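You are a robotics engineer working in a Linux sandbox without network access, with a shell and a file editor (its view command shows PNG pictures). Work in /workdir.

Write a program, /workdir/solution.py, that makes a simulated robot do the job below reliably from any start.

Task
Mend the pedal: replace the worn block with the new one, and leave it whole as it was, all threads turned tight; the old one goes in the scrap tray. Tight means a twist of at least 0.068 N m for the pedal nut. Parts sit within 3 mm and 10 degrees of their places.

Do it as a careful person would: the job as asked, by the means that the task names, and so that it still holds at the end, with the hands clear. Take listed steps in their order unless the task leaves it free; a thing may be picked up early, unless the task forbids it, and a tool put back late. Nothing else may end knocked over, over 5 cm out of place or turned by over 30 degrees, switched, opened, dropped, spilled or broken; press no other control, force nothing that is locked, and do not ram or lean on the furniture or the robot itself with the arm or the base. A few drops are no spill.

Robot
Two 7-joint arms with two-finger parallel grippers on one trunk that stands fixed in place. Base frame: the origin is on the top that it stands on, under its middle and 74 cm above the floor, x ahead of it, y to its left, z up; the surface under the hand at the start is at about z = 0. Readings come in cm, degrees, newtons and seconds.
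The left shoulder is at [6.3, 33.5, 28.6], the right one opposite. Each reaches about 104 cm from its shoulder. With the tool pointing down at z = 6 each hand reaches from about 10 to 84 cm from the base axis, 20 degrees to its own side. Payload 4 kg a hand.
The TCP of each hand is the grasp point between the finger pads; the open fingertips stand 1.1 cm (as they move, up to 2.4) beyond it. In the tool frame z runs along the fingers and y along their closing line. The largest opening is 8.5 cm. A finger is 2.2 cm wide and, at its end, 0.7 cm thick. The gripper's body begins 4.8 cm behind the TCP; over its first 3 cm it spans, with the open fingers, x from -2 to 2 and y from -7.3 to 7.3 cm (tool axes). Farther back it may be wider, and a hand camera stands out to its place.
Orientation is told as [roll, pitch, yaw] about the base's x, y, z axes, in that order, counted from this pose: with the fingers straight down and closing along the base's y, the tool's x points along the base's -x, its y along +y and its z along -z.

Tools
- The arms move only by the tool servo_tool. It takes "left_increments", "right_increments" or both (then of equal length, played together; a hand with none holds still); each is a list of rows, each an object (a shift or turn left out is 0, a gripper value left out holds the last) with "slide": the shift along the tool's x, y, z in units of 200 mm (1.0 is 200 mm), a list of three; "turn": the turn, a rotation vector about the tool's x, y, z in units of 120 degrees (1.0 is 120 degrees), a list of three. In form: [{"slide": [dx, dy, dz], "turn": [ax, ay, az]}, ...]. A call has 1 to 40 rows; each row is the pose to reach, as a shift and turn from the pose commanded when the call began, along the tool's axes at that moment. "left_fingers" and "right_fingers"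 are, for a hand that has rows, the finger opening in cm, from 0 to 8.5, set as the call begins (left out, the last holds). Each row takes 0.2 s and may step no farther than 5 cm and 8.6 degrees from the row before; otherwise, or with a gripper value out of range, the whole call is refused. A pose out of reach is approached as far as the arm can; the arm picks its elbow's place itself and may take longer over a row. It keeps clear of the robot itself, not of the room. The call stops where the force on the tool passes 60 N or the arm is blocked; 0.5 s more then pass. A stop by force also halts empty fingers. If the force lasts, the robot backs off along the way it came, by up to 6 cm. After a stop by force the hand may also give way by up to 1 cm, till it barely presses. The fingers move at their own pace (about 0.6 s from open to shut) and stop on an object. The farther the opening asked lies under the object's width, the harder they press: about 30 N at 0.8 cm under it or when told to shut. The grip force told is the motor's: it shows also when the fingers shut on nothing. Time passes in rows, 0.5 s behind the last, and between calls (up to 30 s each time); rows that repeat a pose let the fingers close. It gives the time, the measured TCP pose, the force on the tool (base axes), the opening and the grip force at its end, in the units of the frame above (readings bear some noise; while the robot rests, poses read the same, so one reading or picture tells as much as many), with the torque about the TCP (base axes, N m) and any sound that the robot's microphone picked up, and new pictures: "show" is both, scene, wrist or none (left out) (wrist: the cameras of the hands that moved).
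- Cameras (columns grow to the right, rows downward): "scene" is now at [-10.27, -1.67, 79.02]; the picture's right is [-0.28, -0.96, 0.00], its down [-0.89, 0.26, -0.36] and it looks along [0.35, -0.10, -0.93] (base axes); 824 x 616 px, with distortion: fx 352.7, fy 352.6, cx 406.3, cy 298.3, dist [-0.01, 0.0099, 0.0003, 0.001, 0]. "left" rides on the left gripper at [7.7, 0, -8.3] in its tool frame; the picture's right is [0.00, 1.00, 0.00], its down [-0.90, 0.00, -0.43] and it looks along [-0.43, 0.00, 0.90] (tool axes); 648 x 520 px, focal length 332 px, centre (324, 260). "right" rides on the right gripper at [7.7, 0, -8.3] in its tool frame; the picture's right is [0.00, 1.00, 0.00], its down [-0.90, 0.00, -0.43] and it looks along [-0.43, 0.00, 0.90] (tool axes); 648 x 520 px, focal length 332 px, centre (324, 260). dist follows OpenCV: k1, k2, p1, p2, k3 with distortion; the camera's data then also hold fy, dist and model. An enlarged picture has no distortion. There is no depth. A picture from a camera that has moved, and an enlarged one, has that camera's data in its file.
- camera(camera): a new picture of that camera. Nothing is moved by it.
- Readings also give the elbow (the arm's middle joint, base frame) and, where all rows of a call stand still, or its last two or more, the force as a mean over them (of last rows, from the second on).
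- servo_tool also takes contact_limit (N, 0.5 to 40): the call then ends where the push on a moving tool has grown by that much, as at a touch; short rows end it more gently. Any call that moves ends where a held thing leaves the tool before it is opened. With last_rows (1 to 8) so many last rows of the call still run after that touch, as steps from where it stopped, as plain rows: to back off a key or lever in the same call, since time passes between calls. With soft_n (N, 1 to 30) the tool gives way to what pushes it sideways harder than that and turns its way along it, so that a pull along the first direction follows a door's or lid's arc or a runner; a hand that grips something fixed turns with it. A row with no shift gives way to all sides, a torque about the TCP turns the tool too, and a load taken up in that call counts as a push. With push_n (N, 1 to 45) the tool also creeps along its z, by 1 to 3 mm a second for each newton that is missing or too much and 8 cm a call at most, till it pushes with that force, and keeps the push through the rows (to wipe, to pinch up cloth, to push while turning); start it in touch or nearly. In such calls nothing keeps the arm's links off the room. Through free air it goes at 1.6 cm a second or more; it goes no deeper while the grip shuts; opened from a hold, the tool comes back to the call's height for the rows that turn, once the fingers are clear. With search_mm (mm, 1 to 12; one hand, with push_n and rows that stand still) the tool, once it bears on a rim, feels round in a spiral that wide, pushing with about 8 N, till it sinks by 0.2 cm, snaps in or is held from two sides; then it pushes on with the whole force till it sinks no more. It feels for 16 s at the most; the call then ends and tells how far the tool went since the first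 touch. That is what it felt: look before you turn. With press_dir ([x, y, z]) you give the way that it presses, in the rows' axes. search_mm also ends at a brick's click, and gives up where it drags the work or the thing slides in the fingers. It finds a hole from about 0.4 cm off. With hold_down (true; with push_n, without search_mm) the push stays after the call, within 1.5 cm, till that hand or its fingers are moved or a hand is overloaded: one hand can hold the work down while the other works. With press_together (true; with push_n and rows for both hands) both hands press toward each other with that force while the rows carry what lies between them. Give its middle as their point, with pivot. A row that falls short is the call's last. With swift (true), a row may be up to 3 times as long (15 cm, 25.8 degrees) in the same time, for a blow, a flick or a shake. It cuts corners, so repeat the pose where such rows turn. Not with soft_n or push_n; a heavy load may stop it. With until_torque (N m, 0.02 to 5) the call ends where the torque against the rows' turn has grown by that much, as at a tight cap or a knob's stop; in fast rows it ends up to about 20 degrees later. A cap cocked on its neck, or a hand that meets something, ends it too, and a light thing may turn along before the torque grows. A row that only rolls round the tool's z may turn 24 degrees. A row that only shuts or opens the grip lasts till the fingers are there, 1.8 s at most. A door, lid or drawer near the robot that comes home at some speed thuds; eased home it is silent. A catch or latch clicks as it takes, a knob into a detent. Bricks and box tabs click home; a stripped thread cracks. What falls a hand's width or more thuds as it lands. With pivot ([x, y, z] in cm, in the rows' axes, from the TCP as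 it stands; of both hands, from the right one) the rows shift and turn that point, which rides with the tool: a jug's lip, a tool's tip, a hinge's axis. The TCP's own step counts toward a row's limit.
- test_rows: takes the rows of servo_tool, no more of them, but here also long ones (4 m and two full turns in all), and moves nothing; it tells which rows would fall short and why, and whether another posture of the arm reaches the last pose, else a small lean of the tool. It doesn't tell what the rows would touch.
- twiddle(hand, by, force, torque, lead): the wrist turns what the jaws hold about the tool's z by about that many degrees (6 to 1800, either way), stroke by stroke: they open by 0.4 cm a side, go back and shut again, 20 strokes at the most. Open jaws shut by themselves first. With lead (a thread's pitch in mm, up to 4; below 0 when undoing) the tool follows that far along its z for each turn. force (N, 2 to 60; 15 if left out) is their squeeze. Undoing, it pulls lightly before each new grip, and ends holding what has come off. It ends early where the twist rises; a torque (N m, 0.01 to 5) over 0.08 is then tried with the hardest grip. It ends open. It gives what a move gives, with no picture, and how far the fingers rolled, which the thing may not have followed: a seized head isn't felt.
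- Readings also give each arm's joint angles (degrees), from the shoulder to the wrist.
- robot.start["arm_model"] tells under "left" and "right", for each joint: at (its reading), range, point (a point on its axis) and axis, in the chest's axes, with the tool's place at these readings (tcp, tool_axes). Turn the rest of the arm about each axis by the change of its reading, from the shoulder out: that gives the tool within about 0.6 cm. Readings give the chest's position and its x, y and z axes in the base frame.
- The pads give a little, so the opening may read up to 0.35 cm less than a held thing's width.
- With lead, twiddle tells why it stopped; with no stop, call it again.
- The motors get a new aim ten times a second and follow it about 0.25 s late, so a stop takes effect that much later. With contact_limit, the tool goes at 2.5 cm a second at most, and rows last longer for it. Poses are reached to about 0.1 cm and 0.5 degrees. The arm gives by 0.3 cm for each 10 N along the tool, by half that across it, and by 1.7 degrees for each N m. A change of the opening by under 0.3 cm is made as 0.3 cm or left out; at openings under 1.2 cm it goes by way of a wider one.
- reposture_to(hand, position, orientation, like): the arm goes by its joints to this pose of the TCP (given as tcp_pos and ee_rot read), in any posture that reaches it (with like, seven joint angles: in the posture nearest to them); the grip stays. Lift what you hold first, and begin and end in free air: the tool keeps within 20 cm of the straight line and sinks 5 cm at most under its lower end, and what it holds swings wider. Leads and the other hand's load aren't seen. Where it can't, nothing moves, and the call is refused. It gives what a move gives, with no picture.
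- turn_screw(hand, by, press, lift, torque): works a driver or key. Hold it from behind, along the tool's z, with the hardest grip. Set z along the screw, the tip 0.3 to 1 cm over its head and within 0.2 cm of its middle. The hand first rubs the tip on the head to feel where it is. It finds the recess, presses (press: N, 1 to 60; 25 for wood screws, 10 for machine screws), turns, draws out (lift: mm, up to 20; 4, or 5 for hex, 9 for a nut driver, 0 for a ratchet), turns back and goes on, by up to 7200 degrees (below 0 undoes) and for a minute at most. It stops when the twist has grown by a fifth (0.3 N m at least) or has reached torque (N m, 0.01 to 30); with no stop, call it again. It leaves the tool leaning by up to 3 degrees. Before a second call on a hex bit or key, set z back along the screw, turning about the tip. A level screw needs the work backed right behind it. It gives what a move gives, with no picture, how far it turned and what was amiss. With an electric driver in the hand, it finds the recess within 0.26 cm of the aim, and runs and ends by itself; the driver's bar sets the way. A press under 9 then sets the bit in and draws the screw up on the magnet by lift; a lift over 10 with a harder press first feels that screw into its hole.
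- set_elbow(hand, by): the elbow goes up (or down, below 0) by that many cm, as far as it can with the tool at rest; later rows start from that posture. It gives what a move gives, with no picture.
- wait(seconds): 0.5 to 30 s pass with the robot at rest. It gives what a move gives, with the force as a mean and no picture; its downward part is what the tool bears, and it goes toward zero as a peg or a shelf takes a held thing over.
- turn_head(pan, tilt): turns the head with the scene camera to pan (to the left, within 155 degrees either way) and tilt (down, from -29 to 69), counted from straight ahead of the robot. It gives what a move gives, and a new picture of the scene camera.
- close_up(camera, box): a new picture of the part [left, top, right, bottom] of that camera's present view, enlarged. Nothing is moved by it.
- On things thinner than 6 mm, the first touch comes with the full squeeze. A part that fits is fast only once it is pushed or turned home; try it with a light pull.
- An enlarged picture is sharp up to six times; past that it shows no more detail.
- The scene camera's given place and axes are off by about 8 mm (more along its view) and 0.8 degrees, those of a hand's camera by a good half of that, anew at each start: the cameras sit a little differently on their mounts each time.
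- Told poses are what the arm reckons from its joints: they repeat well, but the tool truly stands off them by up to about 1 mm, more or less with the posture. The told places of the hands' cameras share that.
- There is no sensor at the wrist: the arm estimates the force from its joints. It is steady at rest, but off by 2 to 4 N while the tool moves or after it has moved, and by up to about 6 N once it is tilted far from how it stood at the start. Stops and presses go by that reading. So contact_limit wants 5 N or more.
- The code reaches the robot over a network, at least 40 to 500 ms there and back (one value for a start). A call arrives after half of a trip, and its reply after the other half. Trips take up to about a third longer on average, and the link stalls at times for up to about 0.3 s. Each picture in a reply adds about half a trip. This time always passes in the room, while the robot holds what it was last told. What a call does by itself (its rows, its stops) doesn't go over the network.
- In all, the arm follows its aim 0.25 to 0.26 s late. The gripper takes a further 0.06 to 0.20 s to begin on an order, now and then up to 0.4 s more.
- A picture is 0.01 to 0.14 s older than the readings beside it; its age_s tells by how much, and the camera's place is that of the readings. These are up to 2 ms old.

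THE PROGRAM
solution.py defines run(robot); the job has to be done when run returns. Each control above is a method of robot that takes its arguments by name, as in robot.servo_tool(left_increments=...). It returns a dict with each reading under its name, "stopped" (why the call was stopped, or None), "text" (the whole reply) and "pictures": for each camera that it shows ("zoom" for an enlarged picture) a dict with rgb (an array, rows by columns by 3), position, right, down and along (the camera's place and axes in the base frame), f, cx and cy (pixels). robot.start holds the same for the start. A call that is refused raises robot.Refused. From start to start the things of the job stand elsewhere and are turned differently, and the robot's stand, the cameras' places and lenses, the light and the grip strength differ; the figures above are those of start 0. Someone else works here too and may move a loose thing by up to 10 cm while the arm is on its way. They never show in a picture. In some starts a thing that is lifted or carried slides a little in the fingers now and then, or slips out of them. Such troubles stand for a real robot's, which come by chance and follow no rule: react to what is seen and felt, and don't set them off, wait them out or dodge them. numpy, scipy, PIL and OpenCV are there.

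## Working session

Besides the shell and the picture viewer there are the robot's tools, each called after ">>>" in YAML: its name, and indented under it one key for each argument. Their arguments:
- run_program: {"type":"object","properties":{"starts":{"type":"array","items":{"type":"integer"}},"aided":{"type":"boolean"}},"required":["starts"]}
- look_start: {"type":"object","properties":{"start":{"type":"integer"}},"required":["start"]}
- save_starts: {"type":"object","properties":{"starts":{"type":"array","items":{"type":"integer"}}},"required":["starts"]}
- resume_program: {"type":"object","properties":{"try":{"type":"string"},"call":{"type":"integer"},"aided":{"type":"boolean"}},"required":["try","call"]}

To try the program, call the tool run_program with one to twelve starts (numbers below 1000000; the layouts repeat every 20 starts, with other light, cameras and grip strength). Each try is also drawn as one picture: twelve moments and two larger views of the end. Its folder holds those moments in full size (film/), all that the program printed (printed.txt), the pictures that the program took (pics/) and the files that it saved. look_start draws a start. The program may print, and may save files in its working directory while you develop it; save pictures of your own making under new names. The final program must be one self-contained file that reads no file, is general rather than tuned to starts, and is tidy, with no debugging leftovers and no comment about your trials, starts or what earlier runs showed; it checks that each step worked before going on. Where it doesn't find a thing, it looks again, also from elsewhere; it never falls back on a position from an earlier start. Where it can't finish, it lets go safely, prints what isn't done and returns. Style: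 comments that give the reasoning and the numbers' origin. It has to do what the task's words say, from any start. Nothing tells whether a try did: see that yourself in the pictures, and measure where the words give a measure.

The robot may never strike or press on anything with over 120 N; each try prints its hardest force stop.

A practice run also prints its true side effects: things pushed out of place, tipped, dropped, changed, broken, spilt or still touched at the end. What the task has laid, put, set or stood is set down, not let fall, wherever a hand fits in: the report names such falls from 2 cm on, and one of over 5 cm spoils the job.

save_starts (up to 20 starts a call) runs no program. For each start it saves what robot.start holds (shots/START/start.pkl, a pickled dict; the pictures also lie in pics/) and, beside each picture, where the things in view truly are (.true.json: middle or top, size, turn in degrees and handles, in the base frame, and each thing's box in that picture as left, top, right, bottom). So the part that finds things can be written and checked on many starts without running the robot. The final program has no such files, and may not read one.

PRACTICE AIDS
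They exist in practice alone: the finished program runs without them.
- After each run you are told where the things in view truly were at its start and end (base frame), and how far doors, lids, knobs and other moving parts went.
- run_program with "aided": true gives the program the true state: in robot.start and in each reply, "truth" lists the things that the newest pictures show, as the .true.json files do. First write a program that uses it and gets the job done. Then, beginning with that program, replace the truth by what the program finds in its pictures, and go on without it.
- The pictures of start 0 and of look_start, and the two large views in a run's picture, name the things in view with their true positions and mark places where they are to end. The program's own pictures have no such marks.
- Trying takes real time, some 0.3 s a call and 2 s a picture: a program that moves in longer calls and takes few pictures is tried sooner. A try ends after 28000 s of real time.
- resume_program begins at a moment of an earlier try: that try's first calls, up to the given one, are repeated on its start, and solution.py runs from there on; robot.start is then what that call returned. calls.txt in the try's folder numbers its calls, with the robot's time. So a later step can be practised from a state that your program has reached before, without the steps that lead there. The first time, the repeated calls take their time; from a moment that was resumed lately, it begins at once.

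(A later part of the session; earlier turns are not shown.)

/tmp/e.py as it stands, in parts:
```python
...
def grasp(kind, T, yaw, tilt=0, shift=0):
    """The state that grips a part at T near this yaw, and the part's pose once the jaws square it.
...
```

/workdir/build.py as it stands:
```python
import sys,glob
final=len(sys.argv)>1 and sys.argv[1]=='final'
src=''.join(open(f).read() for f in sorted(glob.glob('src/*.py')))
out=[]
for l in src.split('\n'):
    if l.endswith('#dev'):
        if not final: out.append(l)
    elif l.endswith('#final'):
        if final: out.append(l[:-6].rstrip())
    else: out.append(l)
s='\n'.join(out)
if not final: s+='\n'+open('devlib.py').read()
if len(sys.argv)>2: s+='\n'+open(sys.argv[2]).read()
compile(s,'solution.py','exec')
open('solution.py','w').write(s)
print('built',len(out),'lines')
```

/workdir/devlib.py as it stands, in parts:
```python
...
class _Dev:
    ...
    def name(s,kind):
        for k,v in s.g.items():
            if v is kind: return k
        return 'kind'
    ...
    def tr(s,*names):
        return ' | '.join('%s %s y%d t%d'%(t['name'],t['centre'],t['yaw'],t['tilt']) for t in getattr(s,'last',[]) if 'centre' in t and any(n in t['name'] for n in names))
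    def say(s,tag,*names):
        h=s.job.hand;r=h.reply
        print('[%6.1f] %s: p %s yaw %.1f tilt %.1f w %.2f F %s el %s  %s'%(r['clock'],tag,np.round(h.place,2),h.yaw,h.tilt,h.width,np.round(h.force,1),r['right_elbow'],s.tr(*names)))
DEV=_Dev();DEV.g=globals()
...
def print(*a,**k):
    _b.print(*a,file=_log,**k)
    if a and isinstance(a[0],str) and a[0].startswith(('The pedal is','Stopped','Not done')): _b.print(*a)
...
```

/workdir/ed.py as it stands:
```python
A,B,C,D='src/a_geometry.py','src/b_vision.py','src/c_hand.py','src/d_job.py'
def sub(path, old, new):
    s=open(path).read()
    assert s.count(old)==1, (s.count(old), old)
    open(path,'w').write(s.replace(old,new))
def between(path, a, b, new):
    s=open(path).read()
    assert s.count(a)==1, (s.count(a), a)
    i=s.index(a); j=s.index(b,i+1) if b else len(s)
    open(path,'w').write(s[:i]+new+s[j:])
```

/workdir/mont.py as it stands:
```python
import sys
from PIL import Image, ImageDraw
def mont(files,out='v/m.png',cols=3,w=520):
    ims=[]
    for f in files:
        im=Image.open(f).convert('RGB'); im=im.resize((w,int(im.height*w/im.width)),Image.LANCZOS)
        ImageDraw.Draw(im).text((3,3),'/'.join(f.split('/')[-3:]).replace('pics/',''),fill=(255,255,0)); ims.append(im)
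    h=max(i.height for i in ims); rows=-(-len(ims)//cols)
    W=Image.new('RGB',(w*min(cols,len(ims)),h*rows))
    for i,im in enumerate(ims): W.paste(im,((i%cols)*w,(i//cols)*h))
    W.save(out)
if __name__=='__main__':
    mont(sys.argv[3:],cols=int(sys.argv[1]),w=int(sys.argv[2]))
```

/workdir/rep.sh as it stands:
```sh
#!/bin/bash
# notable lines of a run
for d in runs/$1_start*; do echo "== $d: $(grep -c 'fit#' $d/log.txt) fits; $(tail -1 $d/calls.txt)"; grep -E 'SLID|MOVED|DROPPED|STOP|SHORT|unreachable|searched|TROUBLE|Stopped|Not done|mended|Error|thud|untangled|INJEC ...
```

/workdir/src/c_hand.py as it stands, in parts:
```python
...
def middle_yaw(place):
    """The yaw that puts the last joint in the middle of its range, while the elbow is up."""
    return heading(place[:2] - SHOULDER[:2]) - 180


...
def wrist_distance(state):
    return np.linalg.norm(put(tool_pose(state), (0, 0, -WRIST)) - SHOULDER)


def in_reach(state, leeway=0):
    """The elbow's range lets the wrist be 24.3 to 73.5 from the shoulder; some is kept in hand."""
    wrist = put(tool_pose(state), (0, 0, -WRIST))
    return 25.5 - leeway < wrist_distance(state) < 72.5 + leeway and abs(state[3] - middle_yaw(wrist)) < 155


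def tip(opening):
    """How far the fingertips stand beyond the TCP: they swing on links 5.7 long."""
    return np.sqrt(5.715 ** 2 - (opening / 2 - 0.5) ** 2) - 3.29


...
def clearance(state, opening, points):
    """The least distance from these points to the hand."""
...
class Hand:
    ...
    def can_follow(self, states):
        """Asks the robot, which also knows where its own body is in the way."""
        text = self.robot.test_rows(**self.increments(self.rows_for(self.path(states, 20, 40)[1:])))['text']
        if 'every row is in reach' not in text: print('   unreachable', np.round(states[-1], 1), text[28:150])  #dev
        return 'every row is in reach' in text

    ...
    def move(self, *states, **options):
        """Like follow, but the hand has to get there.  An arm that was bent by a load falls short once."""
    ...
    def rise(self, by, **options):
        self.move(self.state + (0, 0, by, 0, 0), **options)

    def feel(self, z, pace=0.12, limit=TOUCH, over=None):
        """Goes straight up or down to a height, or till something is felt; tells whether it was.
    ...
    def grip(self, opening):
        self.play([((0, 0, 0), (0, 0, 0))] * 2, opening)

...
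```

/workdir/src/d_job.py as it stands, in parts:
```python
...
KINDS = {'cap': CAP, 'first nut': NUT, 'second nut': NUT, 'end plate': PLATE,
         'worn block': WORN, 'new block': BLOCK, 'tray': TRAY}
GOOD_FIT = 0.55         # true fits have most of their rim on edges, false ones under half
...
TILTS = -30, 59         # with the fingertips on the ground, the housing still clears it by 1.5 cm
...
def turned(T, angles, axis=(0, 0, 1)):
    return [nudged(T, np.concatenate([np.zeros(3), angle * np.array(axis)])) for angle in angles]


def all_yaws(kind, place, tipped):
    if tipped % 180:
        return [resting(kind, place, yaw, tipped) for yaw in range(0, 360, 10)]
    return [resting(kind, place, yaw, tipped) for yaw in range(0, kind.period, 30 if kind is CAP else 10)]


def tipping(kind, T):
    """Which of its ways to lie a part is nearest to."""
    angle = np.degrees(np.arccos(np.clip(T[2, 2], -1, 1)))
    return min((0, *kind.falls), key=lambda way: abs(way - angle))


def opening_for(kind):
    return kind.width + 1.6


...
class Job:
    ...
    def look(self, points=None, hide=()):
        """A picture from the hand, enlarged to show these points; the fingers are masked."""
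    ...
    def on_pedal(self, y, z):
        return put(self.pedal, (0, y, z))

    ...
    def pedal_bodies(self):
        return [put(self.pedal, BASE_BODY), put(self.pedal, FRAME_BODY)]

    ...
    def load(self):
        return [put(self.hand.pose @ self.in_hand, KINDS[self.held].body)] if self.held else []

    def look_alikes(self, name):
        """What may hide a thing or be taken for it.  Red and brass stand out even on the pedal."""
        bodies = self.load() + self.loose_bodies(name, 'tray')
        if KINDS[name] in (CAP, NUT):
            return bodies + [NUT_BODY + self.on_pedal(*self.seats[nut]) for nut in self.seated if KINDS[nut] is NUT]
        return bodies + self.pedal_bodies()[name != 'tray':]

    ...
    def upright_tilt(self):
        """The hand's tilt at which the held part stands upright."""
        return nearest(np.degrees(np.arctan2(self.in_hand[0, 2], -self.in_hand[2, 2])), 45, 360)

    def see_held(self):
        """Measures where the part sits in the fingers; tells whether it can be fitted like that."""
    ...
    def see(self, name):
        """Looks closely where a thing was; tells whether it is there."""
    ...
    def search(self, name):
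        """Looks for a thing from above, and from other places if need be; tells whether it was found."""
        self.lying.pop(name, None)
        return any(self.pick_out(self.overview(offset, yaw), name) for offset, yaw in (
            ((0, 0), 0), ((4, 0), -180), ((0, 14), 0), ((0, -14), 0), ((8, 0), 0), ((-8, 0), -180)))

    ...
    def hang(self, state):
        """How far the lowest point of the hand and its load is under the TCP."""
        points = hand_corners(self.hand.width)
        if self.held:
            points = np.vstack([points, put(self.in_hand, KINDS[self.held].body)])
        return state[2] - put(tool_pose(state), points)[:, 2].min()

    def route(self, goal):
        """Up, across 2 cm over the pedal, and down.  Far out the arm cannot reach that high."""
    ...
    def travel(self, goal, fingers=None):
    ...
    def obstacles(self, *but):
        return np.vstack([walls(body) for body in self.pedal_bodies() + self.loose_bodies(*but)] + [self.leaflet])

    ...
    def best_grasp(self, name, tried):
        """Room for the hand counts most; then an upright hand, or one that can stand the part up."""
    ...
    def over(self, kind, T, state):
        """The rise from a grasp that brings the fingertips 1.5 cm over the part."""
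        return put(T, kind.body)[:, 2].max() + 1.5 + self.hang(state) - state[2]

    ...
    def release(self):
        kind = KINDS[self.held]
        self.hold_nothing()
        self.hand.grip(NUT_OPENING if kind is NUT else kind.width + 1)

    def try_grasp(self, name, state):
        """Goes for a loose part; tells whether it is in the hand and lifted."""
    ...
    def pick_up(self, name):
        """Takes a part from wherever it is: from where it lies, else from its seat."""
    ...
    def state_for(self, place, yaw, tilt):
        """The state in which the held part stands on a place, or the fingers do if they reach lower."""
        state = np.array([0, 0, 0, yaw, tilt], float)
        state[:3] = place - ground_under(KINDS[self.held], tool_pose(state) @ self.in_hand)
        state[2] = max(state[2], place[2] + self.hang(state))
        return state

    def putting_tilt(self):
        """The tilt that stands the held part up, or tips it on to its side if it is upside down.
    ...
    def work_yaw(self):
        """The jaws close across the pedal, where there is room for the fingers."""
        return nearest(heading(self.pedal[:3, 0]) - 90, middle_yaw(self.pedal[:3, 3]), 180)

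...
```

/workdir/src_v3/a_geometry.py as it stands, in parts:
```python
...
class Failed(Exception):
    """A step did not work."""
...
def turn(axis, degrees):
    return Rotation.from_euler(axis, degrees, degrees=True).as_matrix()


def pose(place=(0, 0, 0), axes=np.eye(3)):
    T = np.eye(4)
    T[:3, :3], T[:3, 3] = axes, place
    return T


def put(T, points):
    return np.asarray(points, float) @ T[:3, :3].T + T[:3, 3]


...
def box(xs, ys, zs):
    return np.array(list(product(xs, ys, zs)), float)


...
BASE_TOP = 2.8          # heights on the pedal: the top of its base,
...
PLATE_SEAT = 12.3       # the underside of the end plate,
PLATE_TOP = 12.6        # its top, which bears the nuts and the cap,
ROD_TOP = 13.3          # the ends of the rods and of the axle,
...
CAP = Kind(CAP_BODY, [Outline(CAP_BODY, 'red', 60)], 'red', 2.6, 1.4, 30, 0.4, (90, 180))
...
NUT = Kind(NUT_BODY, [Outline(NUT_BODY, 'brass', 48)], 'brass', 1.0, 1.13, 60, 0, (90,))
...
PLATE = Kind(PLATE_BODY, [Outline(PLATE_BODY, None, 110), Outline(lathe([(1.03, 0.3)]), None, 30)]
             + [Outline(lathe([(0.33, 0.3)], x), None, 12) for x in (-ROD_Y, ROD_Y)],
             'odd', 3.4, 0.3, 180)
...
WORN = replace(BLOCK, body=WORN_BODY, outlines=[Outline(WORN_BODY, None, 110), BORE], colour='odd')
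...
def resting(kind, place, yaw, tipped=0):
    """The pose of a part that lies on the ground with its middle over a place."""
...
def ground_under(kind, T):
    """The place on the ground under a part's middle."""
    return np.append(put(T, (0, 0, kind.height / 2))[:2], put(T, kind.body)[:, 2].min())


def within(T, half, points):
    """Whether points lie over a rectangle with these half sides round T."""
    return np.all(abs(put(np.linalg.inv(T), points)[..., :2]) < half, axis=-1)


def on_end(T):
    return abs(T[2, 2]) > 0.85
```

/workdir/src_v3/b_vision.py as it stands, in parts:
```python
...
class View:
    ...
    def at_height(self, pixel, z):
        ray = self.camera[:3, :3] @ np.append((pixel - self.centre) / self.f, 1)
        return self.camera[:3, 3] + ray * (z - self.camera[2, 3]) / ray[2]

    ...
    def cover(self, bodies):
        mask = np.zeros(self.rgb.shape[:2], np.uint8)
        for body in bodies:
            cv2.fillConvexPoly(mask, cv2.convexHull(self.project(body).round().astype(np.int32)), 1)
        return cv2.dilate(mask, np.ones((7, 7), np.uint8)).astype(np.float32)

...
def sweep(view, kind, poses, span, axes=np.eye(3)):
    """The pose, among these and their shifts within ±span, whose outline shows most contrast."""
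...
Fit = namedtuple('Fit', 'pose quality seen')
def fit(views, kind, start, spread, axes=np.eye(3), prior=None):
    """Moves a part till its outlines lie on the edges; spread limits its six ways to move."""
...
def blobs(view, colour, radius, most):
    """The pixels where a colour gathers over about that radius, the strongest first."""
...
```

```bash
cd /workdir && sed -i '$d' /tmp/e.py && cat >> /tmp/e.py <<'EOF'
sub(D,"        return bodies + self.pedal_bodies()[name != 'tray':]\n","        return bodies + ([] if self.on_top(level) else self.pedal_bodies()[name != 'tray':])\n")
sub(D,"    def grounded(self, places):","""    def on_top(self, level):
        return level > self.pedal[2, 3] + PLATE_SEAT - 2

    def grounded(self, places):""")
between(D,"        spin = 3 if kind is PLATE","    def see(self",'''        spin = 3 if kind is PLATE else 0.5      # the plate's round sides don't square it
        start = sweep(view, kind, [expected], (0.2, 0.1, 0), axes)
        result = fit([view], kind, start, (0.3, 0.1, 0.05, 0.5, 0.3, spin), axes)
        print('      in hand', DEV.rel(tool, expected), '->', DEV.rel(tool, result.pose), 'q %.2f' % result.quality, 'truth', DEV.held_truth())  #dev
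        moved = np.linalg.norm(result.pose[:3, 3] - expected[:3, 3]) > 0.25
        if moved or result.quality < 0.7:
            # The jaws leave it three ways to slide: along them, down and round their closing line.
            pads = put(tool, (0, 0, tip(kind.width) - 0.5))
            swings = [pose(pads) @ T @ pose(-pads) @ expected for T in turned(np.eye(4), range(-24, 25, 3), axes[:, 1])]
            slid = fit([view], kind, sweep(view, kind, swings, (1, 0.1, 1), axes), (0.5, 0.1, 0.5, 0.5, 8, spin), axes)
            print('   SLIDSEEN', self.held, DEV.rel(tool, slid.pose), 'q %.2f after %.2f' % (slid.quality, result.quality), DEV.held_truth())  #dev
            if moved or slid.quality > result.quality + 0.1:
                if kind in SMALL:               # only on a long part does the picture tell the three apart
                    self.square = False
                    return False
                result = slid
        if result.quality > 0.4:
            self.in_hand = np.linalg.inv(tool) @ result.pose
        return result.quality > GOOD_FIT and self.sits_square()

    def examine(self, name, place, span, likely=0):
        """Looks closely at a place for a thing, which is likely to be tipped by that angle."""
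        kind = KINDS[name]
        poses = {way: all_yaws(kind, place, way) for way in (0, *kind.falls)}
        extent = np.vstack([put(T, kind.body) for each in poses.values() for T in each[::3]])
        view = self.look((extent[:, None] + box((-span, span), (-span, span), [0])).reshape(-1, 3),
                         self.look_alikes(name, place[2]))

        def merit(starts, spread, bonus):
            result = fit([view], kind, sweep(view, kind, starts, (span, span, 0)), spread)
            return (result.quality + bonus) * (result.seen > 0.3), result

        fits = [merit(each, (1, 1, 0.05, 3, 3, 10), 0.1 * (way == likely)) for way, each in poses.items()]
        if kind.leans and max(fits, key=itemgetter(0))[0] < 0.85:
            # With so many more poses to choose from, a leaning one has to fit clearly better.
            leaning = [T for way in kind.leans for T in all_yaws(kind, place, way)[::2]]
            fits.append(merit(leaning, (1, 1, 0.7, 10, 10, 10), -0.15))
        print('      truth', DEV.tr(name.split()[-1]))  #dev
        best, result = max(fits, key=itemgetter(0))
        return result._replace(quality=min(best, result.quality))

''')
sub(D,"""        ways = sorted((0, *kind.falls), key=lambda way: way != tipping(kind, T))
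        result = self.examine(name, ground_under(kind, T), 1.5, ways)
""","""        result = self.examine(name, ground_under(kind, T), 1.5, tipping(kind, T))
""")
between(D,"        kind, masked, fits = KINDS[name]","    def search(",'''        kind, masked, places = KINDS[name], view.hidden, []
        view.hidden = np.maximum(masked, view.cover(self.look_alikes(name)))
        radius = kind.width / 2 * view.f / (view.camera[2, 3] - self.pedal[2, 3])
        for pixel in blobs(view, kind.colour, radius, 30):
            def lying_at(z):
                return np.append(view.at_height(pixel, z + min(kind.height, 4) / 2)[:2], z)

            places.append(self.grounded(lying_at(self.grounded(lying_at(self.board[2, 3]))[2])))
            # It may also have come to lie on the pedal's base or on its top.
            for level, half in ((BASE_TOP, (4, 5)), (PLATE_TOP, (1.7, 4.6))):
                place = lying_at(self.pedal[2, 3] + level)
                places += [place] * bool(within(self.pedal, half, place))
        view.hidden = masked
        places = [place for place in places if place[0] < self.leaflet[:, 0].min() + 3
                  and in_reach(np.array([*place[:2], 9, middle_yaw(place), 0]), 12)]
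        best = Fit(None, 0, 0)
        for place in places[:12] + [self.on_pedal(0, ROD_TOP)] * (kind is PLATE):
            result = self.examine(name, place, max(1, np.ptp(kind.body, axis=0).max() / 2.5))
            best = max(best, result, key=attrgetter('quality'))
            if best.quality > 0.85:
                break
        if best.quality > GOOD_FIT + 0.1:
            self.lying[name] = best.pose
        return best.quality > GOOD_FIT + 0.1

''')
sub(A,"from itertools import product\n","from itertools import product\nfrom operator import attrgetter, itemgetter\n")
between(D,"    def best_grasp(","    def over(",'''    def best_grasp(self, name, tried):
        """The yaw, tilt and shift to take a loose part with.  Room for the hand counts most; then
        a square, upright grip, or for a part that has tipped over one that can stand it up."""
        kind, T, options = KINDS[name], self.lying[name], []
        ground, tall = ground_under(kind, T), np.ptp(put(T, kind.body)[:, 2])
        points = put(self.pedal, POSTS) if self.on_top(ground[2]) else self.obstacles(name)
        points = points[(points[:, 2] > ground[2] + 0.3) & (np.linalg.norm((points - ground)[:, :2], axis=1) < 25)]
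        for yaw, tilt, shift in product(range(-330, 90, 15), (0, -15, 15, -30, 30), (0, -0.35, 0.35, -0.7, 0.7)):
            # A tilted finger stands on one corner, and must not ride over what is thin.
            if abs(np.sin(np.radians(tilt))) * (1.1 + np.sign(tilt) * shift) > 0.3 * tall:
                continue
            state, squared = grasp(kind, T, yaw, tilt, shift)
            if in_reach(state) and abs(state[3] - yaw) <= 15:
                room = clearance(state, (opening_for(kind), kind.width), points)
                rights = tilt == TILTS[0] and (on_end(squared) or turn('z', state[3])[:, 0] @ squared[:3, 2] < 0)
                merit = (min(room, 1.2) + 0.2 * min(room, 3) - abs(state[3] - middle_yaw(state)) / 500 - abs(shift)
                         - abs(squared_yaw(kind, T, state[3]) - state[3]) / 30
                         - (abs(tilt) / 20 if tipping(kind, T) == 0 or kind is WORN else 1 - rights)
                         - sum(abs(state[3] - other[0]) < 20 and tilt == other[1] for other in tried))
                if room > 0.1:
                    options.append((merit, state, shift))
        barred = []
        for _, state, shift in sorted(options, key=itemgetter(0), reverse=True):
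            if not any(np.allclose(state[3:], other) for other in barred):
                if self.hand.can_follow(self.route(state + (0, 0, self.over(kind, T, state), 0, 0)) + [state]):
                    print('   grasp', name, np.round(state, 1), shift, 'merit %.1f' % _)  #dev
                    return *state[3:], shift
                barred.append(state[3:])
        raise Failed(f'there is no room to grasp the {name}')

''')
between(D,"    def hold(self","    def release(",'''    def sits_square(self):
        """Whether the held part stands upright in the fingers, with enough of it between them."""
        kind = KINDS[self.held]
        across, _, along = put(self.in_hand, (0, 0, kind.grip)) - (0, 0, tip(kind.width))
        lean, leeway = (3, 0.3) if kind in SMALL else (17, 1.2)
        return abs(self.upright_tilt()) < lean and max(abs(across), abs(along)) < leeway

    def hold(self, name, T):
        """Notes that the part at T is now in the fingers, whose jaws have centred it."""
        self.held, self.in_hand, self.hand.holding = name, np.linalg.inv(self.hand.pose) @ T, True
        self.in_hand[1, 3] = 0
        # A nut that is held by its corners reads wider.
        self.square = self.sits_square() and -0.35 < self.hand.width - KINDS[name].width < 0.1 * KINDS[name].width
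        self.lying.pop(name, None)
        self.seated.discard(name)

    def hold_nothing(self):
        self.held, self.hand.holding = None, False

    def close_on(self, name, T):
        """Shuts the fingers on a part at T; tells whether they hold it."""
        self.hand.grip(0)
        DEV.say('closed on ' + name)  #dev
        if 0.45 < self.hand.width / KINDS[name].width < 1.35:
            self.hold(name, T)
        return bool(self.held)

''')
between(D,"    def try_grasp(","    def pick_up(",'''    def try_grasp(self, name, way):
        """Goes for a loose part with this yaw, tilt and shift; tells whether it is in the hand and lifted."""
        kind, hand = KINDS[name], self.hand
        state, T = grasp(kind, self.lying[name], *way)
        # Someone may move it meanwhile, so look on arriving and again just over it.
        for farther in (7, 0):
            goal = state + (0, 0, self.over(kind, T, state), 0, 0)
            while farther > 0 and wrist_distance(goal + (0, 0, farther, 0, 0)) > 72.5:
                farther -= 1
            goal[2] += farther
            if hand.width > 8 or np.abs(hand.state - goal)[[0, 1, 3, 4]].max() > 3:
                self.travel(goal, fingers=opening_for(kind))
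            else:
                hand.move(goal, fingers=opening_for(kind))
            if not self.see(name):
                return False
            state, T = grasp(kind, self.lying[name], *way)
            if abs(state[3] - way[0]) > 20:
                return False
        hand.move(state + (0, 0, self.over(kind, T, state) - 0.8, 0, 0))
        if kind.grip > 1 and on_end(T):
            hand.feel(state[2], pace=0.5, over=state)
        else:
            # What lies low is taken with the fingertips on the ground, which also tells its true height.
            touching = ground_under(kind, T)[2] + self.hang(state)
            if not hand.feel(touching + 0.9, pace=0.5, over=state):
                hand.feel(touching - 1, over=state)
            error = hand.place[2] - touching
            DEV.say('touched ground, error %.2f' % error)  #dev
            T[2, 3] += error * (abs(error) < 0.35)
        if hand.place[2] - self.hang(hand.state) < put(T, kind.body)[:, 2].max() - 0.15 and self.close_on(name, T):
            # Only what comes up freely is loose.
            if not hand.feel(hand.place[2] + 2.5, pace=0.4):
                return True
            self.hold_nothing()
        hand.grip(opening_for(kind))
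        hand.rise(3, pace=1)
        return False

''')
sub(D,"        if KINDS[self.held] in (NUT, CAP) and abs(tilt) < 20:","        if KINDS[self.held] in SMALL and abs(tilt) < 20:")
sub(D,"clearance(options[k][2], opening_for(KINDS[name]), points))","clearance(options[k][2], [opening_for(KINDS[name])], points))")
sub(D,"            state, T = grasp(PLATE, resting(PLATE, place, yaw), yaw, 0)","            state, T = grasp(PLATE, resting(PLATE, place, yaw), yaw)")
sub(D,"grasp(kind, T, self.work_yaw(), 0)[0] - (0, 0, 0.3 * (kind is PLATE), 0, 0)","grasp(kind, T, self.work_yaw())[0] - (0, 0, 0.5 * (kind is PLATE), 0, 0)")
between(D,"        self.travel(self.state_for(place, yaw, self.putting_tilt()) + (0, 0, 3.5","        DEV.say('set down '",'''        self.travel(self.state_for(place, yaw, self.putting_tilt()) + (0, 0, 3.5, 0, 0))
        doubt = 0.8 if self.see_held() else 2           # how far it may hang lower than thought
        state = self.state_for(place, yaw, self.putting_tilt())
        hand.move(state + (0, 0, 2.8, 0, 0))
        if hand.feel(state[2] + doubt, pace=0.5, over=state) or not hand.feel(state[2] - doubt - 0.4, over=state):
            hand.rise(2)
            return False
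''')
sub(D,"""        kind, tool = KINDS[self.held], self.hand.pose
""","""        kind, tool = KINDS[self.held], self.hand.pose
        if kind in SMALL and not self.square:
            return False
""")
sub(D,"        return result.quality > GOOD_FIT and self.sits_square()","        return result.quality > GOOD_FIT and self.square and self.sits_square()")
EOF
python3 /tmp/e.py && (echo "SEED=0; STRIP=[]; TRIALS=['cap']*5"; cat drop.py) > /tmp/x.py && python3 build.py dev /tmp/x.py
```

```text
built 1556 lines
```

>>> run_program:
  starts: [5,8]
  aided: true

```text
start 5: the program ran to its end; ended at 140 s after 95 calls; force stops 0; side effects: none; picture: runs/029_start5/film.png
truly, at the start (base frame, cm): rubber block middle [28.5, 11.3, 9.4], turned -90.0 degrees; new block middle [34.3, 16.7, 4.7], turned 158.0 degrees; end plate middle [28.5, 8.0, 13.3], turned -90.0 degrees; pedal nut middle [28.5, 11.3, 14.0], turned -90.0 degrees; pedal nut middle [28.5, 4.7, 14.0], turned -90.0 degrees; pedal cap middle [28.5, 8.0, 14.2], turned -90.0 degrees; worn block middle [28.5, 4.7, 9.4], turned -90.0 degrees; ped scrap top [28.0, -8.5, 1.3], turned -90.0 degrees; pedal leaflet middle [53.2, 6.1, 13.3], turned -87.0 degrees; pedal body middle [28.5, 8.0, 7.5], turned -90.0 degrees; scrap tray middle [28.0, -8.5, 2.3], turned -90.0 degrees; pedal board middle [28.0, 8.0, 0.8], turned -90.0 degrees
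truly, at the end (base frame, cm): rubber block middle [28.5, 11.3, 9.4], turned -90.0 degrees; new block middle [34.3, 16.7, 4.7], turned 158.0 degrees; end plate middle [28.5, 8.0, 13.3], turned -90.0 degrees; pedal nut middle [28.5, 11.3, 14.0], turned -90.0 degrees; pedal nut middle [28.5, 4.7, 14.0], turned -90.0 degrees; pedal cap middle [35.4, 9.5, 1.6], turned -145.0 degrees; worn block middle [28.5, 4.7, 9.4], turned -90.0 degrees; ped scrap top [28.0, -8.5, 1.3], turned -90.0 degrees; pedal leaflet middle [53.2, 6.1, 13.3], turned -87.0 degrees; pedal body middle [28.5, 8.0, 7.5], turned -90.0 degrees; pedal board middle [28.0, 8.0, 0.8], turned -90.0 degrees; scrap tray middle [28.0, -8.5, 2.3], turned -90.0 degrees
Stopped there is no room to grasp the cap

start 8: the program ran to its end; ended at 636 s after 378 calls; force stops 0; side effects: none; picture: runs/029_start8/film.png
truly, at the start (base frame, cm): rubber block middle [33.5, 6.3, 9.4], turned -90.0 degrees; new block middle [38.7, 19.0, 4.7], turned 76.0 degrees; end plate middle [33.5, 3.0, 13.3], turned -90.0 degrees; pedal nut middle [33.5, 6.3, 14.0], turned -90.0 degrees; pedal nut middle [33.5, -0.3, 14.0], turned -90.0 degrees; pedal cap middle [33.5, 3.0, 14.2], turned -90.0 degrees; worn block middle [33.5, -0.3, 9.4], turned -90.0 degrees; ped scrap top [33.0, -13.5, 1.3], turned -90.0 degrees; scrap tray middle [33.0, -13.5, 2.3], turned -90.0 degrees; pedal body middle [33.5, 3.0, 7.5], turned -90.0 degrees; pedal leaflet middle [56.0, 8.9, 13.3], turned -94.0 degrees; pedal board middle [33.0, 3.0, 0.8], turned -90.0 degrees
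truly, at the end (base frame, cm): rubber block middle [33.4, 6.3, 9.4], turned -90.0 degrees; new block middle [38.7, 19.0, 4.7], turned 76.0 degrees; end plate middle [33.5, 3.0, 13.3], turned -89.0 degrees; pedal nut middle [33.4, 6.3, 14.0], turned -89.0 degrees; pedal nut middle [33.5, -0.3, 14.0], turned -89.0 degrees; pedal cap middle [33.4, 4.0, 14.6], turned -103.0 degrees; worn block middle [33.5, -0.3, 9.4], turned -89.0 degrees; ped scrap top [33.0, -13.5, 1.3], turned -90.0 degrees; pedal body middle [33.5, 3.0, 7.5], turned -89.0 degrees; pedal board middle [33.0, 3.0, 0.8], turned -90.0 degrees; scrap tray middle [33.0, -13.5, 2.3], turned -90.0 degrees; pedal leaflet middle [56.0, 8.9, 13.3], turned -94.0 degrees
Stopped the cap could not be picked up
```

```bash
cd /workdir && ./rep.sh 029 220 40; grep -A60 'INJECT 1' runs/029_start5/log.txt | cut -c1-170 | head -20;  grep -A200 'INJECT 4' runs/029_start8/log.txt | cut -c1-150 | head -90
```

```text
== runs/029_start5: 48 fits; 95 139.9 s camera
[  65.2] REGAINED cap pedal cap foot~[ 0.01 -0.01  2.5 ] t0 (hand tilt 0): p [28.41  7.99 18.3 ] yaw -90.3 tilt 0.0 w 2.59 F [-0.5 -0.5  0.3] el [16.61, -16.12, 65.6]  
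   HEARD ['heard: thud']
INJECT 0 cap share 0.40 from [  29.    15.9   19.  -102.1    0. ] -> pedal cap [29.1, 16.8, 1.6] y-101 t0 | pedal [28.5  8. ]
   SLID cap [ 0.04 -0.07  2.44] t0 -> [0.11 0.02 2.47] t15 at 96.7 (held 5.9 s)
[ 121.2] REGAINED cap pedal cap foot~[-0.07 -0.02  2.41] t0 (hand tilt 0): p [29.05 27.25  5.61] yaw -115.8 tilt 0.1 w 2.55 F [-0.7  0.3  0. ] el [19.31, 0.6, 50.2]  
INJECT 1 cap share 0.00 from [ 29.9   9.4  18.9 -90.1   0. ] -> pedal cap [35.4, 9.5, 1.6] y-145 t0 | pedal [28.5  8. ]
   TROUBLE best_grasp <- pick_up <- regain <- persist <run_path>.Failed: there is no room to grasp the cap
   TROUBLE best_grasp <- pick_up <- regain <- persist <run_path>.Failed: there is no room to grasp the cap
   TROUBLE best_grasp <- pick_up <- regain <- persist <run_path>.Failed: there is no room to grasp the cap
   TROUBLE best_grasp <- pick_up <- regain <- persist <- run <run_path>.Failed: there is no room to grasp the cap
Stopped there is no room to grasp the cap
== runs/029_start8: 326 fits; 378 635.9 s camera
[  55.8] REGAINED cap pedal cap foot~[ 0.02 -0.03  2.54] t0 (hand tilt 0): p [33.63  2.97 18.24] yaw -90.1 tilt 0.2 w 2.60 F [ 0.6  0.  -1.4] el [22.8, -21.8, 65.5]  
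   HEARD ['heard: thud']
INJECT 0 cap share 0.70 from [ 33.7  22.3  19.  -90.    0. ] -> pedal cap [33.5, 24.2, 1.6] y-89 t0 | pedal [33.5  3. ]
[  89.0] REGAINED cap pedal cap foot~[-0.    0.03  2.42] t0 (hand tilt 0): p [33.57 24.09  5.62] yaw -74.9 tilt 0.1 w 2.60 F [ 1.1  0.  -1.8] el [26.89, -3.51, 50.1]  
INJECT 1 cap share 0.00 from [ 33.6   2.7  18.8 -90.1   0. ] -> pedal cap [33.5, 4.1, 14.6] y-104 t19 | pedal [33.5  3. ]
   TROUBLE pick_up <- regain <- persist <run_path>.Failed: the cap could not be picked up
   TROUBLE pick_up <- regain <- persist <run_path>.Failed: the cap could not be picked up
   TROUBLE pick_up <- regain <- persist <run_path>.Failed: the cap could not be picked up
   TROUBLE pick_up <- regain <- persist <- run <run_path>.Failed: the cap could not be picked up
Stopped the cap could not be picked up
INJECT 1 cap share 0.00 from [ 29.9   9.4  18.9 -90.1   0. ] -> pedal cap [35.4, 9.5, 1.6] y-145 t0 | pedal [28.5  8. ]
      fit#46 CAP q 0.92 seen 1.00 at [35.44  9.56  0.89] yaw -1.5 tilt 3.3
      fit#47 CAP q 0.35 seen 1.00 at [34.62  9.63  2.19] yaw 12.2 tilt 91.3
      fit#48 CAP q 0.93 seen 1.00 at [35.3   9.52  2.29] yaw 172.8 tilt 177.1
      truth pedal cap [35.4, 9.5, 1.6] y-145 t0
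   TROUBLE best_grasp <- pick_up <- regain <- persist <run_path>.Failed: there is no room to grasp the cap
   TROUBLE best_grasp <- pick_up <- regain <- persist <run_path>.Failed: there is no room to grasp the cap
   TROUBLE best_grasp <- pick_up <- regain <- persist <run_path>.Failed: there is no room to grasp the cap
   TROUBLE best_grasp <- pick_up <- regain <- persist <- run <run_path>.Failed: there is no room to grasp the cap
Stopped there is no room to grasp the cap
^^
  File "solution.py", line 1461, in persist
    if step(name):
       ~~~~^^^^^^
  File "solution.py", line 1662, in regain
    if not job.held: job.pick_up(name)
                     ~~~~~~~~~~~^^^^^^
  File "solution.py", line 1153, in pick_up
    tried.append(self.best_grasp(name, tried))
                 ~~~~~~~~~~~~~~~^^^^^^^^^^^^^
```

```bash
cd /workdir && grep -A200 'INJECT 1' runs/029_start8/log.txt | grep -v truth | cut -c1-150 | head -70; ls runs/029_start5 | tail -8
```

```text
INJECT 1 cap share 0.00 from [ 33.6   2.7  18.8 -90.1   0. ] -> pedal cap [33.5, 4.1, 14.6] y-104 t19 | pedal [33.5  3. ]
      fit#36 CAP q 0.22 seen 1.00 at [33.8   4.74  0.92] yaw 0.5 tilt 1.6
      fit#37 CAP q 0.23 seen 1.00 at [34.63  4.07  2.22] yaw -15.7 tilt 91.1
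      fit#38 CAP q 0.20 seen 1.00 at [33.81  4.74  2.32] yaw -179.6 tilt 178.4
      fit#39 CAP q 0.33 seen 1.00 at [33.72  3.06  2.63] yaw 58.9 tilt 122.6
      fit#40 CAP q 0.22 seen 1.00 at [33.73  4.61  3.72] yaw 1.1 tilt 1.6
      fit#41 CAP q 0.20 seen 1.00 at [34.34  4.13  5.02] yaw -10.5 tilt 90.8
      fit#42 CAP q 0.22 seen 1.00 at [33.73  4.61  5.12] yaw -179.0 tilt 178.4
      fit#43 CAP q 0.33 seen 1.00 at [33.96  3.08  5.42] yaw 75.8 tilt 126.2
      fit#44 CAP q 0.53 seen 1.00 at [33.49  3.91 13.52] yaw -6.1 tilt 1.4
      fit#45 CAP q 0.30 seen 1.00 at [32.96  4.19 14.83] yaw 4.8 tilt 91.3
      fit#46 CAP q 0.65 seen 1.00 at [33.47  4.09 14.94] yaw 171.8 tilt 174.5
      fit#47 CAP q 1.00 seen 1.00 at [33.49  3.86 13.98] yaw -82.4 tilt 18.3
   grasp cap [ 33.5   4.   16.1 -92.4   0. ] 0 merit 0.2
      fit#48 CAP q 0.60 seen 1.00 at [33.48  3.85 13.56] yaw -5.1 tilt 2.4
      fit#49 CAP q 0.33 seen 1.00 at [33.74  4.72 14.85] yaw -112.0 tilt 92.7
      fit#50 CAP q 0.65 seen 1.00 at [33.52  4.1  14.95] yaw -179.0 tilt 177.0
      fit#51 CAP q 0.68 seen 1.00 at [33.56  3.91 13.35] yaw 61.4 tilt 19.3
      fit#52 CAP q 0.80 seen 1.00 at [33.52  3.73 13.54] yaw -2.6 tilt 1.0
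      fit#53 CAP q 0.38 seen 1.00 at [33.53  3.59 14.78] yaw -55.8 tilt 88.0
      fit#54 CAP q 0.75 seen 1.00 at [33.5   3.92 14.89] yaw 172.4 tilt 179.5
[ 120.9] touched ground, error -0.98: p [33.48  3.78 14.74] yaw -92.4 tilt 0.1 w 4.17 F [-0.2  1.  -0.2] el [23.7, -19.6, 64.3]  
[ 122.3] closed on cap: p [33.51  3.77 14.76] yaw -92.4 tilt 0.1 w 3.37 F [0.6 0.9 0.1] el [23.7, -19.6, 64.3]  
      fit#55 CAP q 0.22 seen 1.00 at [33.67  4.78  0.92] yaw 1.0 tilt 2.2
      fit#56 CAP q 0.15 seen 1.00 at [34.51  4.59  2.22] yaw 53.8 tilt 91.6
      fit#57 CAP q 0.18 seen 1.00 at [34.88  4.58  2.32] yaw 177.7 tilt 179.9
      fit#58 CAP q 0.33 seen 1.00 at [33.68  3.07  2.63] yaw 63.5 tilt 123.0
      fit#59 CAP q 0.20 seen 1.00 at [33.65  4.65  3.72] yaw -0.5 tilt 1.9
      fit#60 CAP q 0.22 seen 1.00 at [34.29  4.23  5.02] yaw -13.8 tilt 91.6
      fit#61 CAP q 0.20 seen 1.00 at [33.68  4.64  5.12] yaw 179.9 tilt 178.0
      fit#62 CAP q 0.35 seen 1.00 at [33.85  3.1   5.44] yaw 74.6 tilt 125.5
      fit#63 CAP q 0.53 seen 1.00 at [33.49  3.89 13.52] yaw -5.7 tilt 0.9
      fit#64 CAP q 0.28 seen 1.00 at [32.96  4.16 14.83] yaw 9.5 tilt 91.1
      fit#65 CAP q 0.63 seen 1.00 at [33.47  4.07 14.94] yaw 171.3 tilt 175.3
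      fit#66 CAP q 1.00 seen 1.00 at [33.49  3.83 14.  ] yaw -81.9 tilt 18.0
   grasp cap [  33.5    4.    16.1 -271.9    0. ] 0 merit -0.0
      fit#67 CAP q 0.67 seen 0.92 at [33.49  4.07 13.63] yaw -4.8 tilt 2.0
      fit#68 CAP q 0.42 seen 0.92 at [33.37  3.25 14.89] yaw 51.6 tilt 92.5
      fit#69 CAP q 0.80 seen 0.90 at [33.47  3.95 14.99] yaw -177.6 tilt 177.8
      fit#70 CAP q 1.00 seen 0.92 at [33.48  4.09 14.93] yaw -80.9 tilt 166.0
      fit#71 CAP q 0.42 seen 0.87 at [33.47  4.31 13.34] yaw 9.1 tilt 0.6
      fit#72 CAP q 0.53 seen 0.88 at [33.49  4.4  14.59] yaw 45.7 tilt 89.1
      fit#73 CAP q 0.79 seen 0.88 at [33.49  4.06 14.75] yaw 177.5 tilt 178.6
[ 153.8] touched ground, error -1.04: p [33.58  4.16 14.48] yaw -272.6 tilt 0.0 w 4.20 F [ 0.   0.1 -0.2] el [16.9, -14.3, 64.71]  
[ 155.2] closed on cap: p [33.58  4.16 14.5 ] yaw -272.6 tilt 0.0 w 3.37 F [ 0.  -0.1  0.2] el [16.79, -14.29, 64.72]  
      fit#74 CAP q 0.17 seen 1.00 at [34.99  4.56  0.92] yaw -2.9 tilt 0.1
      fit#75 CAP q 0.25 seen 1.00 at [34.57  4.01  2.22] yaw -22.4 tilt 92.0
      fit#76 CAP q 0.20 seen 1.00 at [33.79  4.76  2.32] yaw -179.8 tilt 178.4
      fit#77 CAP q 0.33 seen 1.00 at [33.71  5.39  2.65] yaw -61.8 tilt 125.7
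      fit#78 CAP q 0.20 seen 1.00 at [33.75  3.76  3.72] yaw 0.8 tilt 1.8
      fit#79 CAP q 0.23 seen 1.00 at [34.31  4.13  5.02] yaw -17.1 tilt 91.8
      fit#80 CAP q 0.20 seen 1.00 at [34.63  4.46  5.12] yaw 177.7 tilt 179.8
      fit#81 CAP q 0.35 seen 1.00 at [33.66  3.2   5.44] yaw 65.1 tilt 126.2
      fit#82 CAP q 0.52 seen 1.00 at [33.49  4.08 13.53] yaw -6.2 tilt 1.8
      fit#83 CAP q 0.30 seen 1.00 at [32.93  4.   14.82] yaw 4.3 tilt 91.4
      fit#84 CAP q 0.63 seen 1.00 at [33.47  4.08 14.94] yaw 171.8 tilt 174.4
      fit#85 CAP q 1.00 seen 1.00 at [33.49  3.85 13.98] yaw -82.1 tilt 18.2
   grasp cap [ 33.5   4.6  16.3 -92.1 -15. ] 0 merit -0.6
      fit#86 CAP q 0.83 seen 1.00 at [33.51  3.76 13.58] yaw -1.9 tilt 2.0
      fit#87 CAP q 0.43 seen 1.00 at [33.53  4.8  14.86] yaw -76.4 tilt 94.2
      fit#88 CAP q 0.80 seen 1.00 at [33.49  3.97 14.96] yaw 174.4 tilt 178.1
      fit#89 CAP q 0.38 seen 1.00 at [33.51  3.63 13.58] yaw -8.1 tilt 1.8
      fit#90 CAP q 0.58 seen 1.00 at [33.77  4.91 14.8 ] yaw -169.4 tilt 91.3
      fit#91 CAP q 0.70 seen 1.00 at [33.52  3.96 14.93] yaw -177.7 tilt 175.3
      fit#92 CAP q 0.93 seen 1.00 at [33.53  3.82 13.92] yaw -101.8 tilt 18.6
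[ 187.1] touched ground, error -0.98: p [33.49  4.55 14.94] yaw -92.0 tilt -15.0 w 4.20 F [-1.   0.9 -1.5] el [25.6, -13.58, 60.3]  
[ 188.7] closed on cap: p [33.53  4.56 14.95] yaw -91.9 tilt -14.9 w 3.40 F [ 0.6  1.1 -1.6] el [25.6, -13.6, 60.41]  
      fit#93 CAP q 0.17 seen 1.00 at [34.94  4.62  0.92] yaw -0.5 tilt 0.1
      fit#94 CAP q 0.22 seen 1.00 at [34.59  4.07  2.22] yaw -15.4 tilt 91.3
      fit#95 CAP q 0.20 seen 1.00 at [33.77  4.76  2.32] yaw 179.5 tilt 178.1
k019_f042.pkl
k020_f045.pkl
k021_f046.pkl
k022_f046.pkl
log.txt
pics
printed.txt
solution.py
```

```bash
cd /workdir && python3 - <<'EOF'
import json,glob
for s in range(20):
    f=sorted(glob.glob(f'shots/{s}/**/*scene*.true.json',recursive=True))[0]
    t=json.load(open(f)); t=t if isinstance(t,list) else t.get('things',t)
    d={x['name']:x for x in t}
    l,b,n=d['pedal leaflet'],d['pedal board'],d.get('new block',{})
    if s==0: print(l)
    print(s,l['centre'],l['yaw'],l.get('tilt'),'board',b['centre'],b['yaw'],'dx %.1f dy %.1f'%(l['centre'][0]-b['centre'][0],l['centre'][1]-b['centre'][1]),'new',n.get('centre'))
EOF
ls runs/029_start8/*BOARD* runs/027*/*BOARD*; python3 mont.py 2 648 runs/029_start5/*BOARD*.jpg runs/027_start18/*BOARD*.jpg runs/027_start6/*BOARD*.jpg runs/027_start17/*BOARD*.jpg
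```

```text
runs/027_start17/f020_BOARD.jpg
runs/027_start18/f021_BOARD.jpg
runs/027_start6/f021_BOARD.jpg
runs/027_start7/f021_BOARD.jpg
runs/029_start8/f020_BOARD.jpgTraceback (most recent call last):
  File "<stdin>", line 6, in <module>
KeyError: 'pedal board'
```

View /workdir/v/m.png

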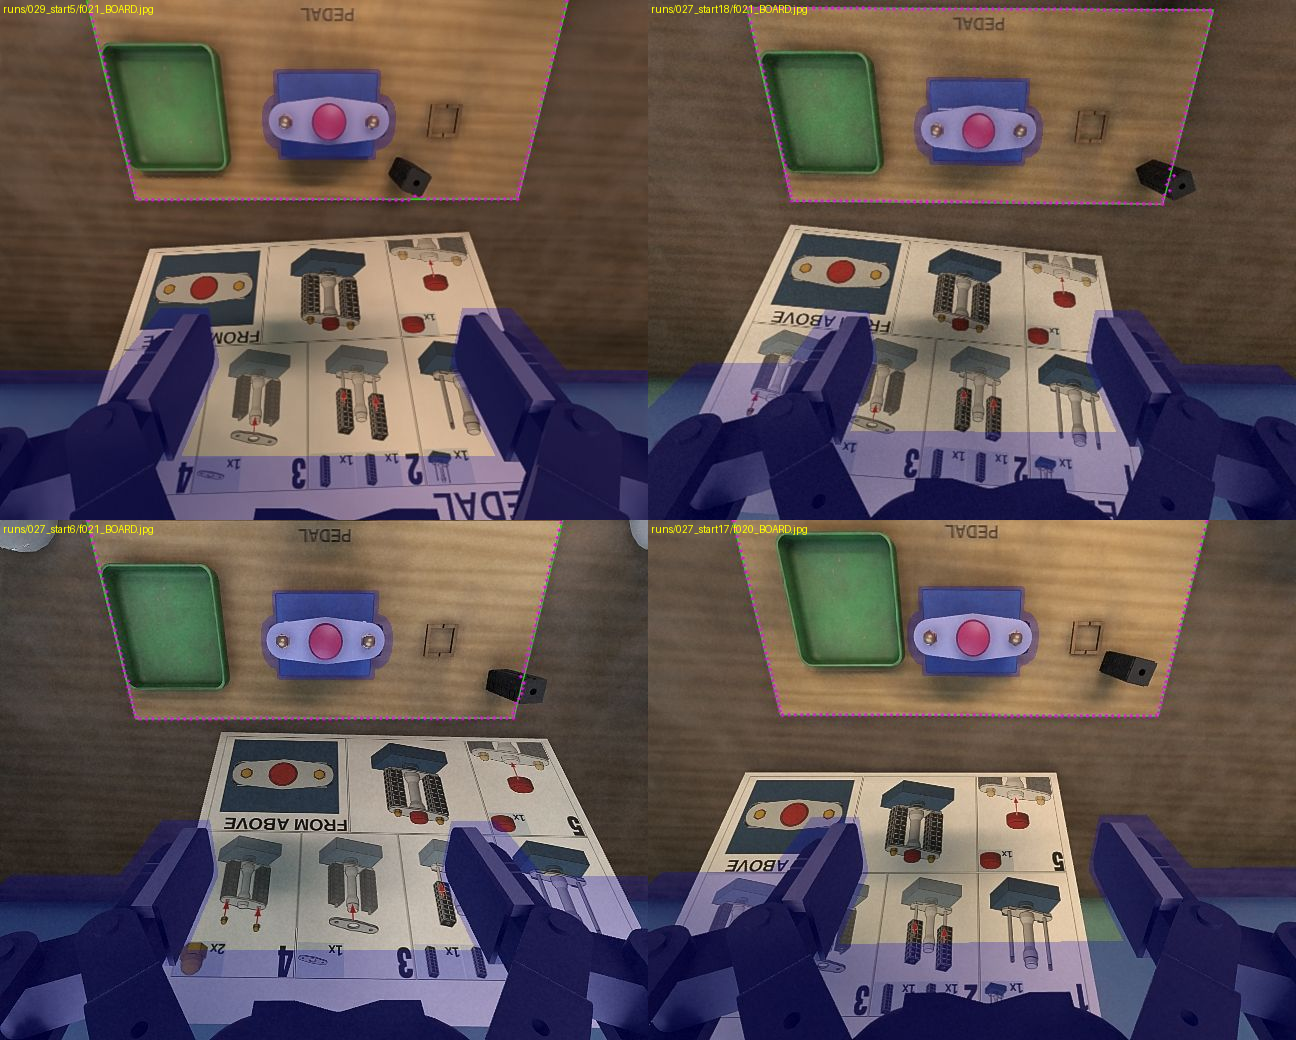

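```bash
cd /workdir && python3 - <<'EOF'
import json,glob
for s in range(20):
    d={}
    for f in sorted(glob.glob(f'shots/{s}/**/*.true.json',recursive=True)):
        t=json.load(open(f)); t=t if isinstance(t,list) else t.get('things',t)
        d.update({x['name']:x for x in t})
    l,b,n=d['pedal leaflet'],d['pedal body'],d.get('new block',{})
    if s==0: print(l)
    print(s,l['centre'],l['yaw'],l.get('tilt'),l.get('size'),'dx %.1f dy %.1f'%(l['centre'][0]-b['centre'][0],l['centre'][1]-b['centre'][1]),'new',n.get('centre'),'tray',d['scrap tray']['centre'])
EOF
ls runs/029_start5/k0*
```

```text
{'name': 'pedal leaflet', 'centre': [51.1, 2.3, 13.3], 'size': [42.0, 19.3, 26.5], 'yaw': -91.0, 'tilt': 0, 'foot_top_z': [0.0, 26.5], 'box': [190, 84, 413, 254]}
0 [51.1, 2.3, 13.3] -91.0 0 [42.0, 19.3, 26.5] dx 27.6 dy -5.7 new [31.2, 9.4, 4.7] tray [23.0, -8.5, 2.3]
1 [48.8, 11.6, 13.3] -98.0 0 [42.0, 19.3, 26.5] dx 25.3 dy -1.4 new [23.5, 21.4, 4.7] tray [23.0, -3.5, 2.3]
2 [53.2, 8.8, 13.3] -100.0 0 [42.0, 19.3, 26.5] dx 24.7 dy 5.8 new [35.2, 3.7, 4.7] tray [28.0, -13.5, 2.3]
3 [48.8, 5.2, 13.3] -91.0 0 [42.0, 19.3, 26.5] dx 25.3 dy -2.8 new [21.2, 27.8, 4.7] tray [23.0, -8.5, 2.3]
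4 [45.6, 16.1, 13.3] -92.0 0 [42.0, 19.3, 26.5] dx 22.1 dy 8.1 new [22.9, 30.8, 4.7] tray [23.0, -8.5, 2.3]
5 [53.2, 6.1, 13.3] -87.0 0 [42.0, 19.3, 26.5] dx 24.7 dy -1.9 new [34.3, 16.7, 4.7] tray [28.0, -8.5, 2.3]
6 [39.9, 5.6, 13.3] -91.0 0 [42.0, 19.3, 26.5] dx 21.4 dy 7.6 new [23.3, 18.4, 4.7] tray [18.0, -18.5, 2.3]
7 [47.0, 8.5, 13.3] -92.0 0 [42.0, 19.3, 26.5] dx 23.5 dy -9.5 new [24.5, 9.9, 4.7] tray [23.0, 1.5, 2.3]
8 [56.0, 8.9, 13.3] -94.0 0 [42.0, 19.3, 26.5] dx 22.5 dy 5.9 new [38.7, 19.0, 4.7] tray [33.0, -13.5, 2.3]
9 [54.4, 5.4, 13.3] -100.0 0 [42.0, 19.3, 26.5] dx 25.9 dy -2.6 new [34.4, 27.3, 4.7] tray [28.0, -8.5, 2.3]
10 [47.5, 1.2, 13.3] -88.0 0 [42.0, 19.3, 26.5] dx 24.0 dy -6.8 new [29.2, 19.1, 4.7] tray [23.0, -8.5, 2.3]
11 [51.1, 3.3, 13.3] -86.0 0 [42.0, 19.3, 26.5] dx 27.6 dy -4.7 new [31.2, 17.9, 4.7] tray [23.0, -8.5, 2.3]
12 [55.0, 5.1, 13.3] -81.0 0 [42.0, 19.3, 26.5] dx 26.5 dy -7.9 new [27.1, 20.8, 4.7] tray [28.0, -3.5, 2.3]
13 [51.1, 2.9, 13.3] -92.0 0 [42.0, 19.3, 26.5] dx 22.6 dy -5.1 new [36.4, 25.0, 4.7] tray [28.0, -8.5, 2.3]
14 [50.4, 8.5, 13.3] -98.0 0 [42.0, 19.3, 26.5] dx 26.9 dy -4.5 new [24.5, 31.4, 4.7] tray [23.0, -3.5, 2.3]
15 [51.8, 8.1, 13.3] -89.0 0 [42.0, 19.3, 26.5] dx 23.3 dy 5.1 new [34.6, 21.9, 4.7] tray [28.0, -13.5, 2.3]
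16 [48.2, -5.8, 13.3] -90.0 0 [42.0, 19.3, 26.5] dx 24.7 dy -3.8 new [30.7, -4.2, 4.7] tray [23.0, -18.5, 2.3]
17 [55.6, -6.3, 13.3] -90.0 0 [42.0, 19.3, 26.5] dx 27.1 dy -9.3 new [31.7, 19.4, 4.7] tray [25.9, -10.0, 2.3]
18 [48.0, 8.4, 13.3] -96.0 0 [42.0, 19.3, 26.5] dx 24.5 dy -4.6 new [29.0, 33.6, 4.7] tray [23.0, -3.5, 2.3]
19 [49.4, 9.8, 13.3] -89.0 0 [42.0, 19.3, 26.5] dx 20.9 dy 1.8 new [29.9, 16.7, 4.7] tray [28.0, -8.5, 2.3]
runs/029_start5/k001_f006.pkl
runs/029_start5/k002_f011.pkl
runs/029_start5/k003_f013.pkl
runs/029_start5/k004_f015.pkl
runs/029_start5/k005_f017.pkl
runs/029_start5/k006_f019.pkl
runs/029_start5/k007_f021.pkl
runs/029_start5/k008_f022.pkl
runs/029_start5/k009_f022.pkl
runs/029_start5/k010_f023.pkl
runs/029_start5/k011_f025.pkl
runs/029_start5/k012_f026.pkl
runs/029_start5/k013_f027.pkl
runs/029_start5/k014_f027.pkl
runs/029_start5/k015_f030.pkl
runs/029_start5/k016_f033.pkl
runs/029_start5/k017_f036.pkl
runs/029_start5/k018_f039.pkl
runs/029_start5/k019_f042.pkl
runs/029_start5/k020_f045.pkl
runs/029_start5/k021_f046.pkl
runs/029_start5/k022_f046.pkl
```

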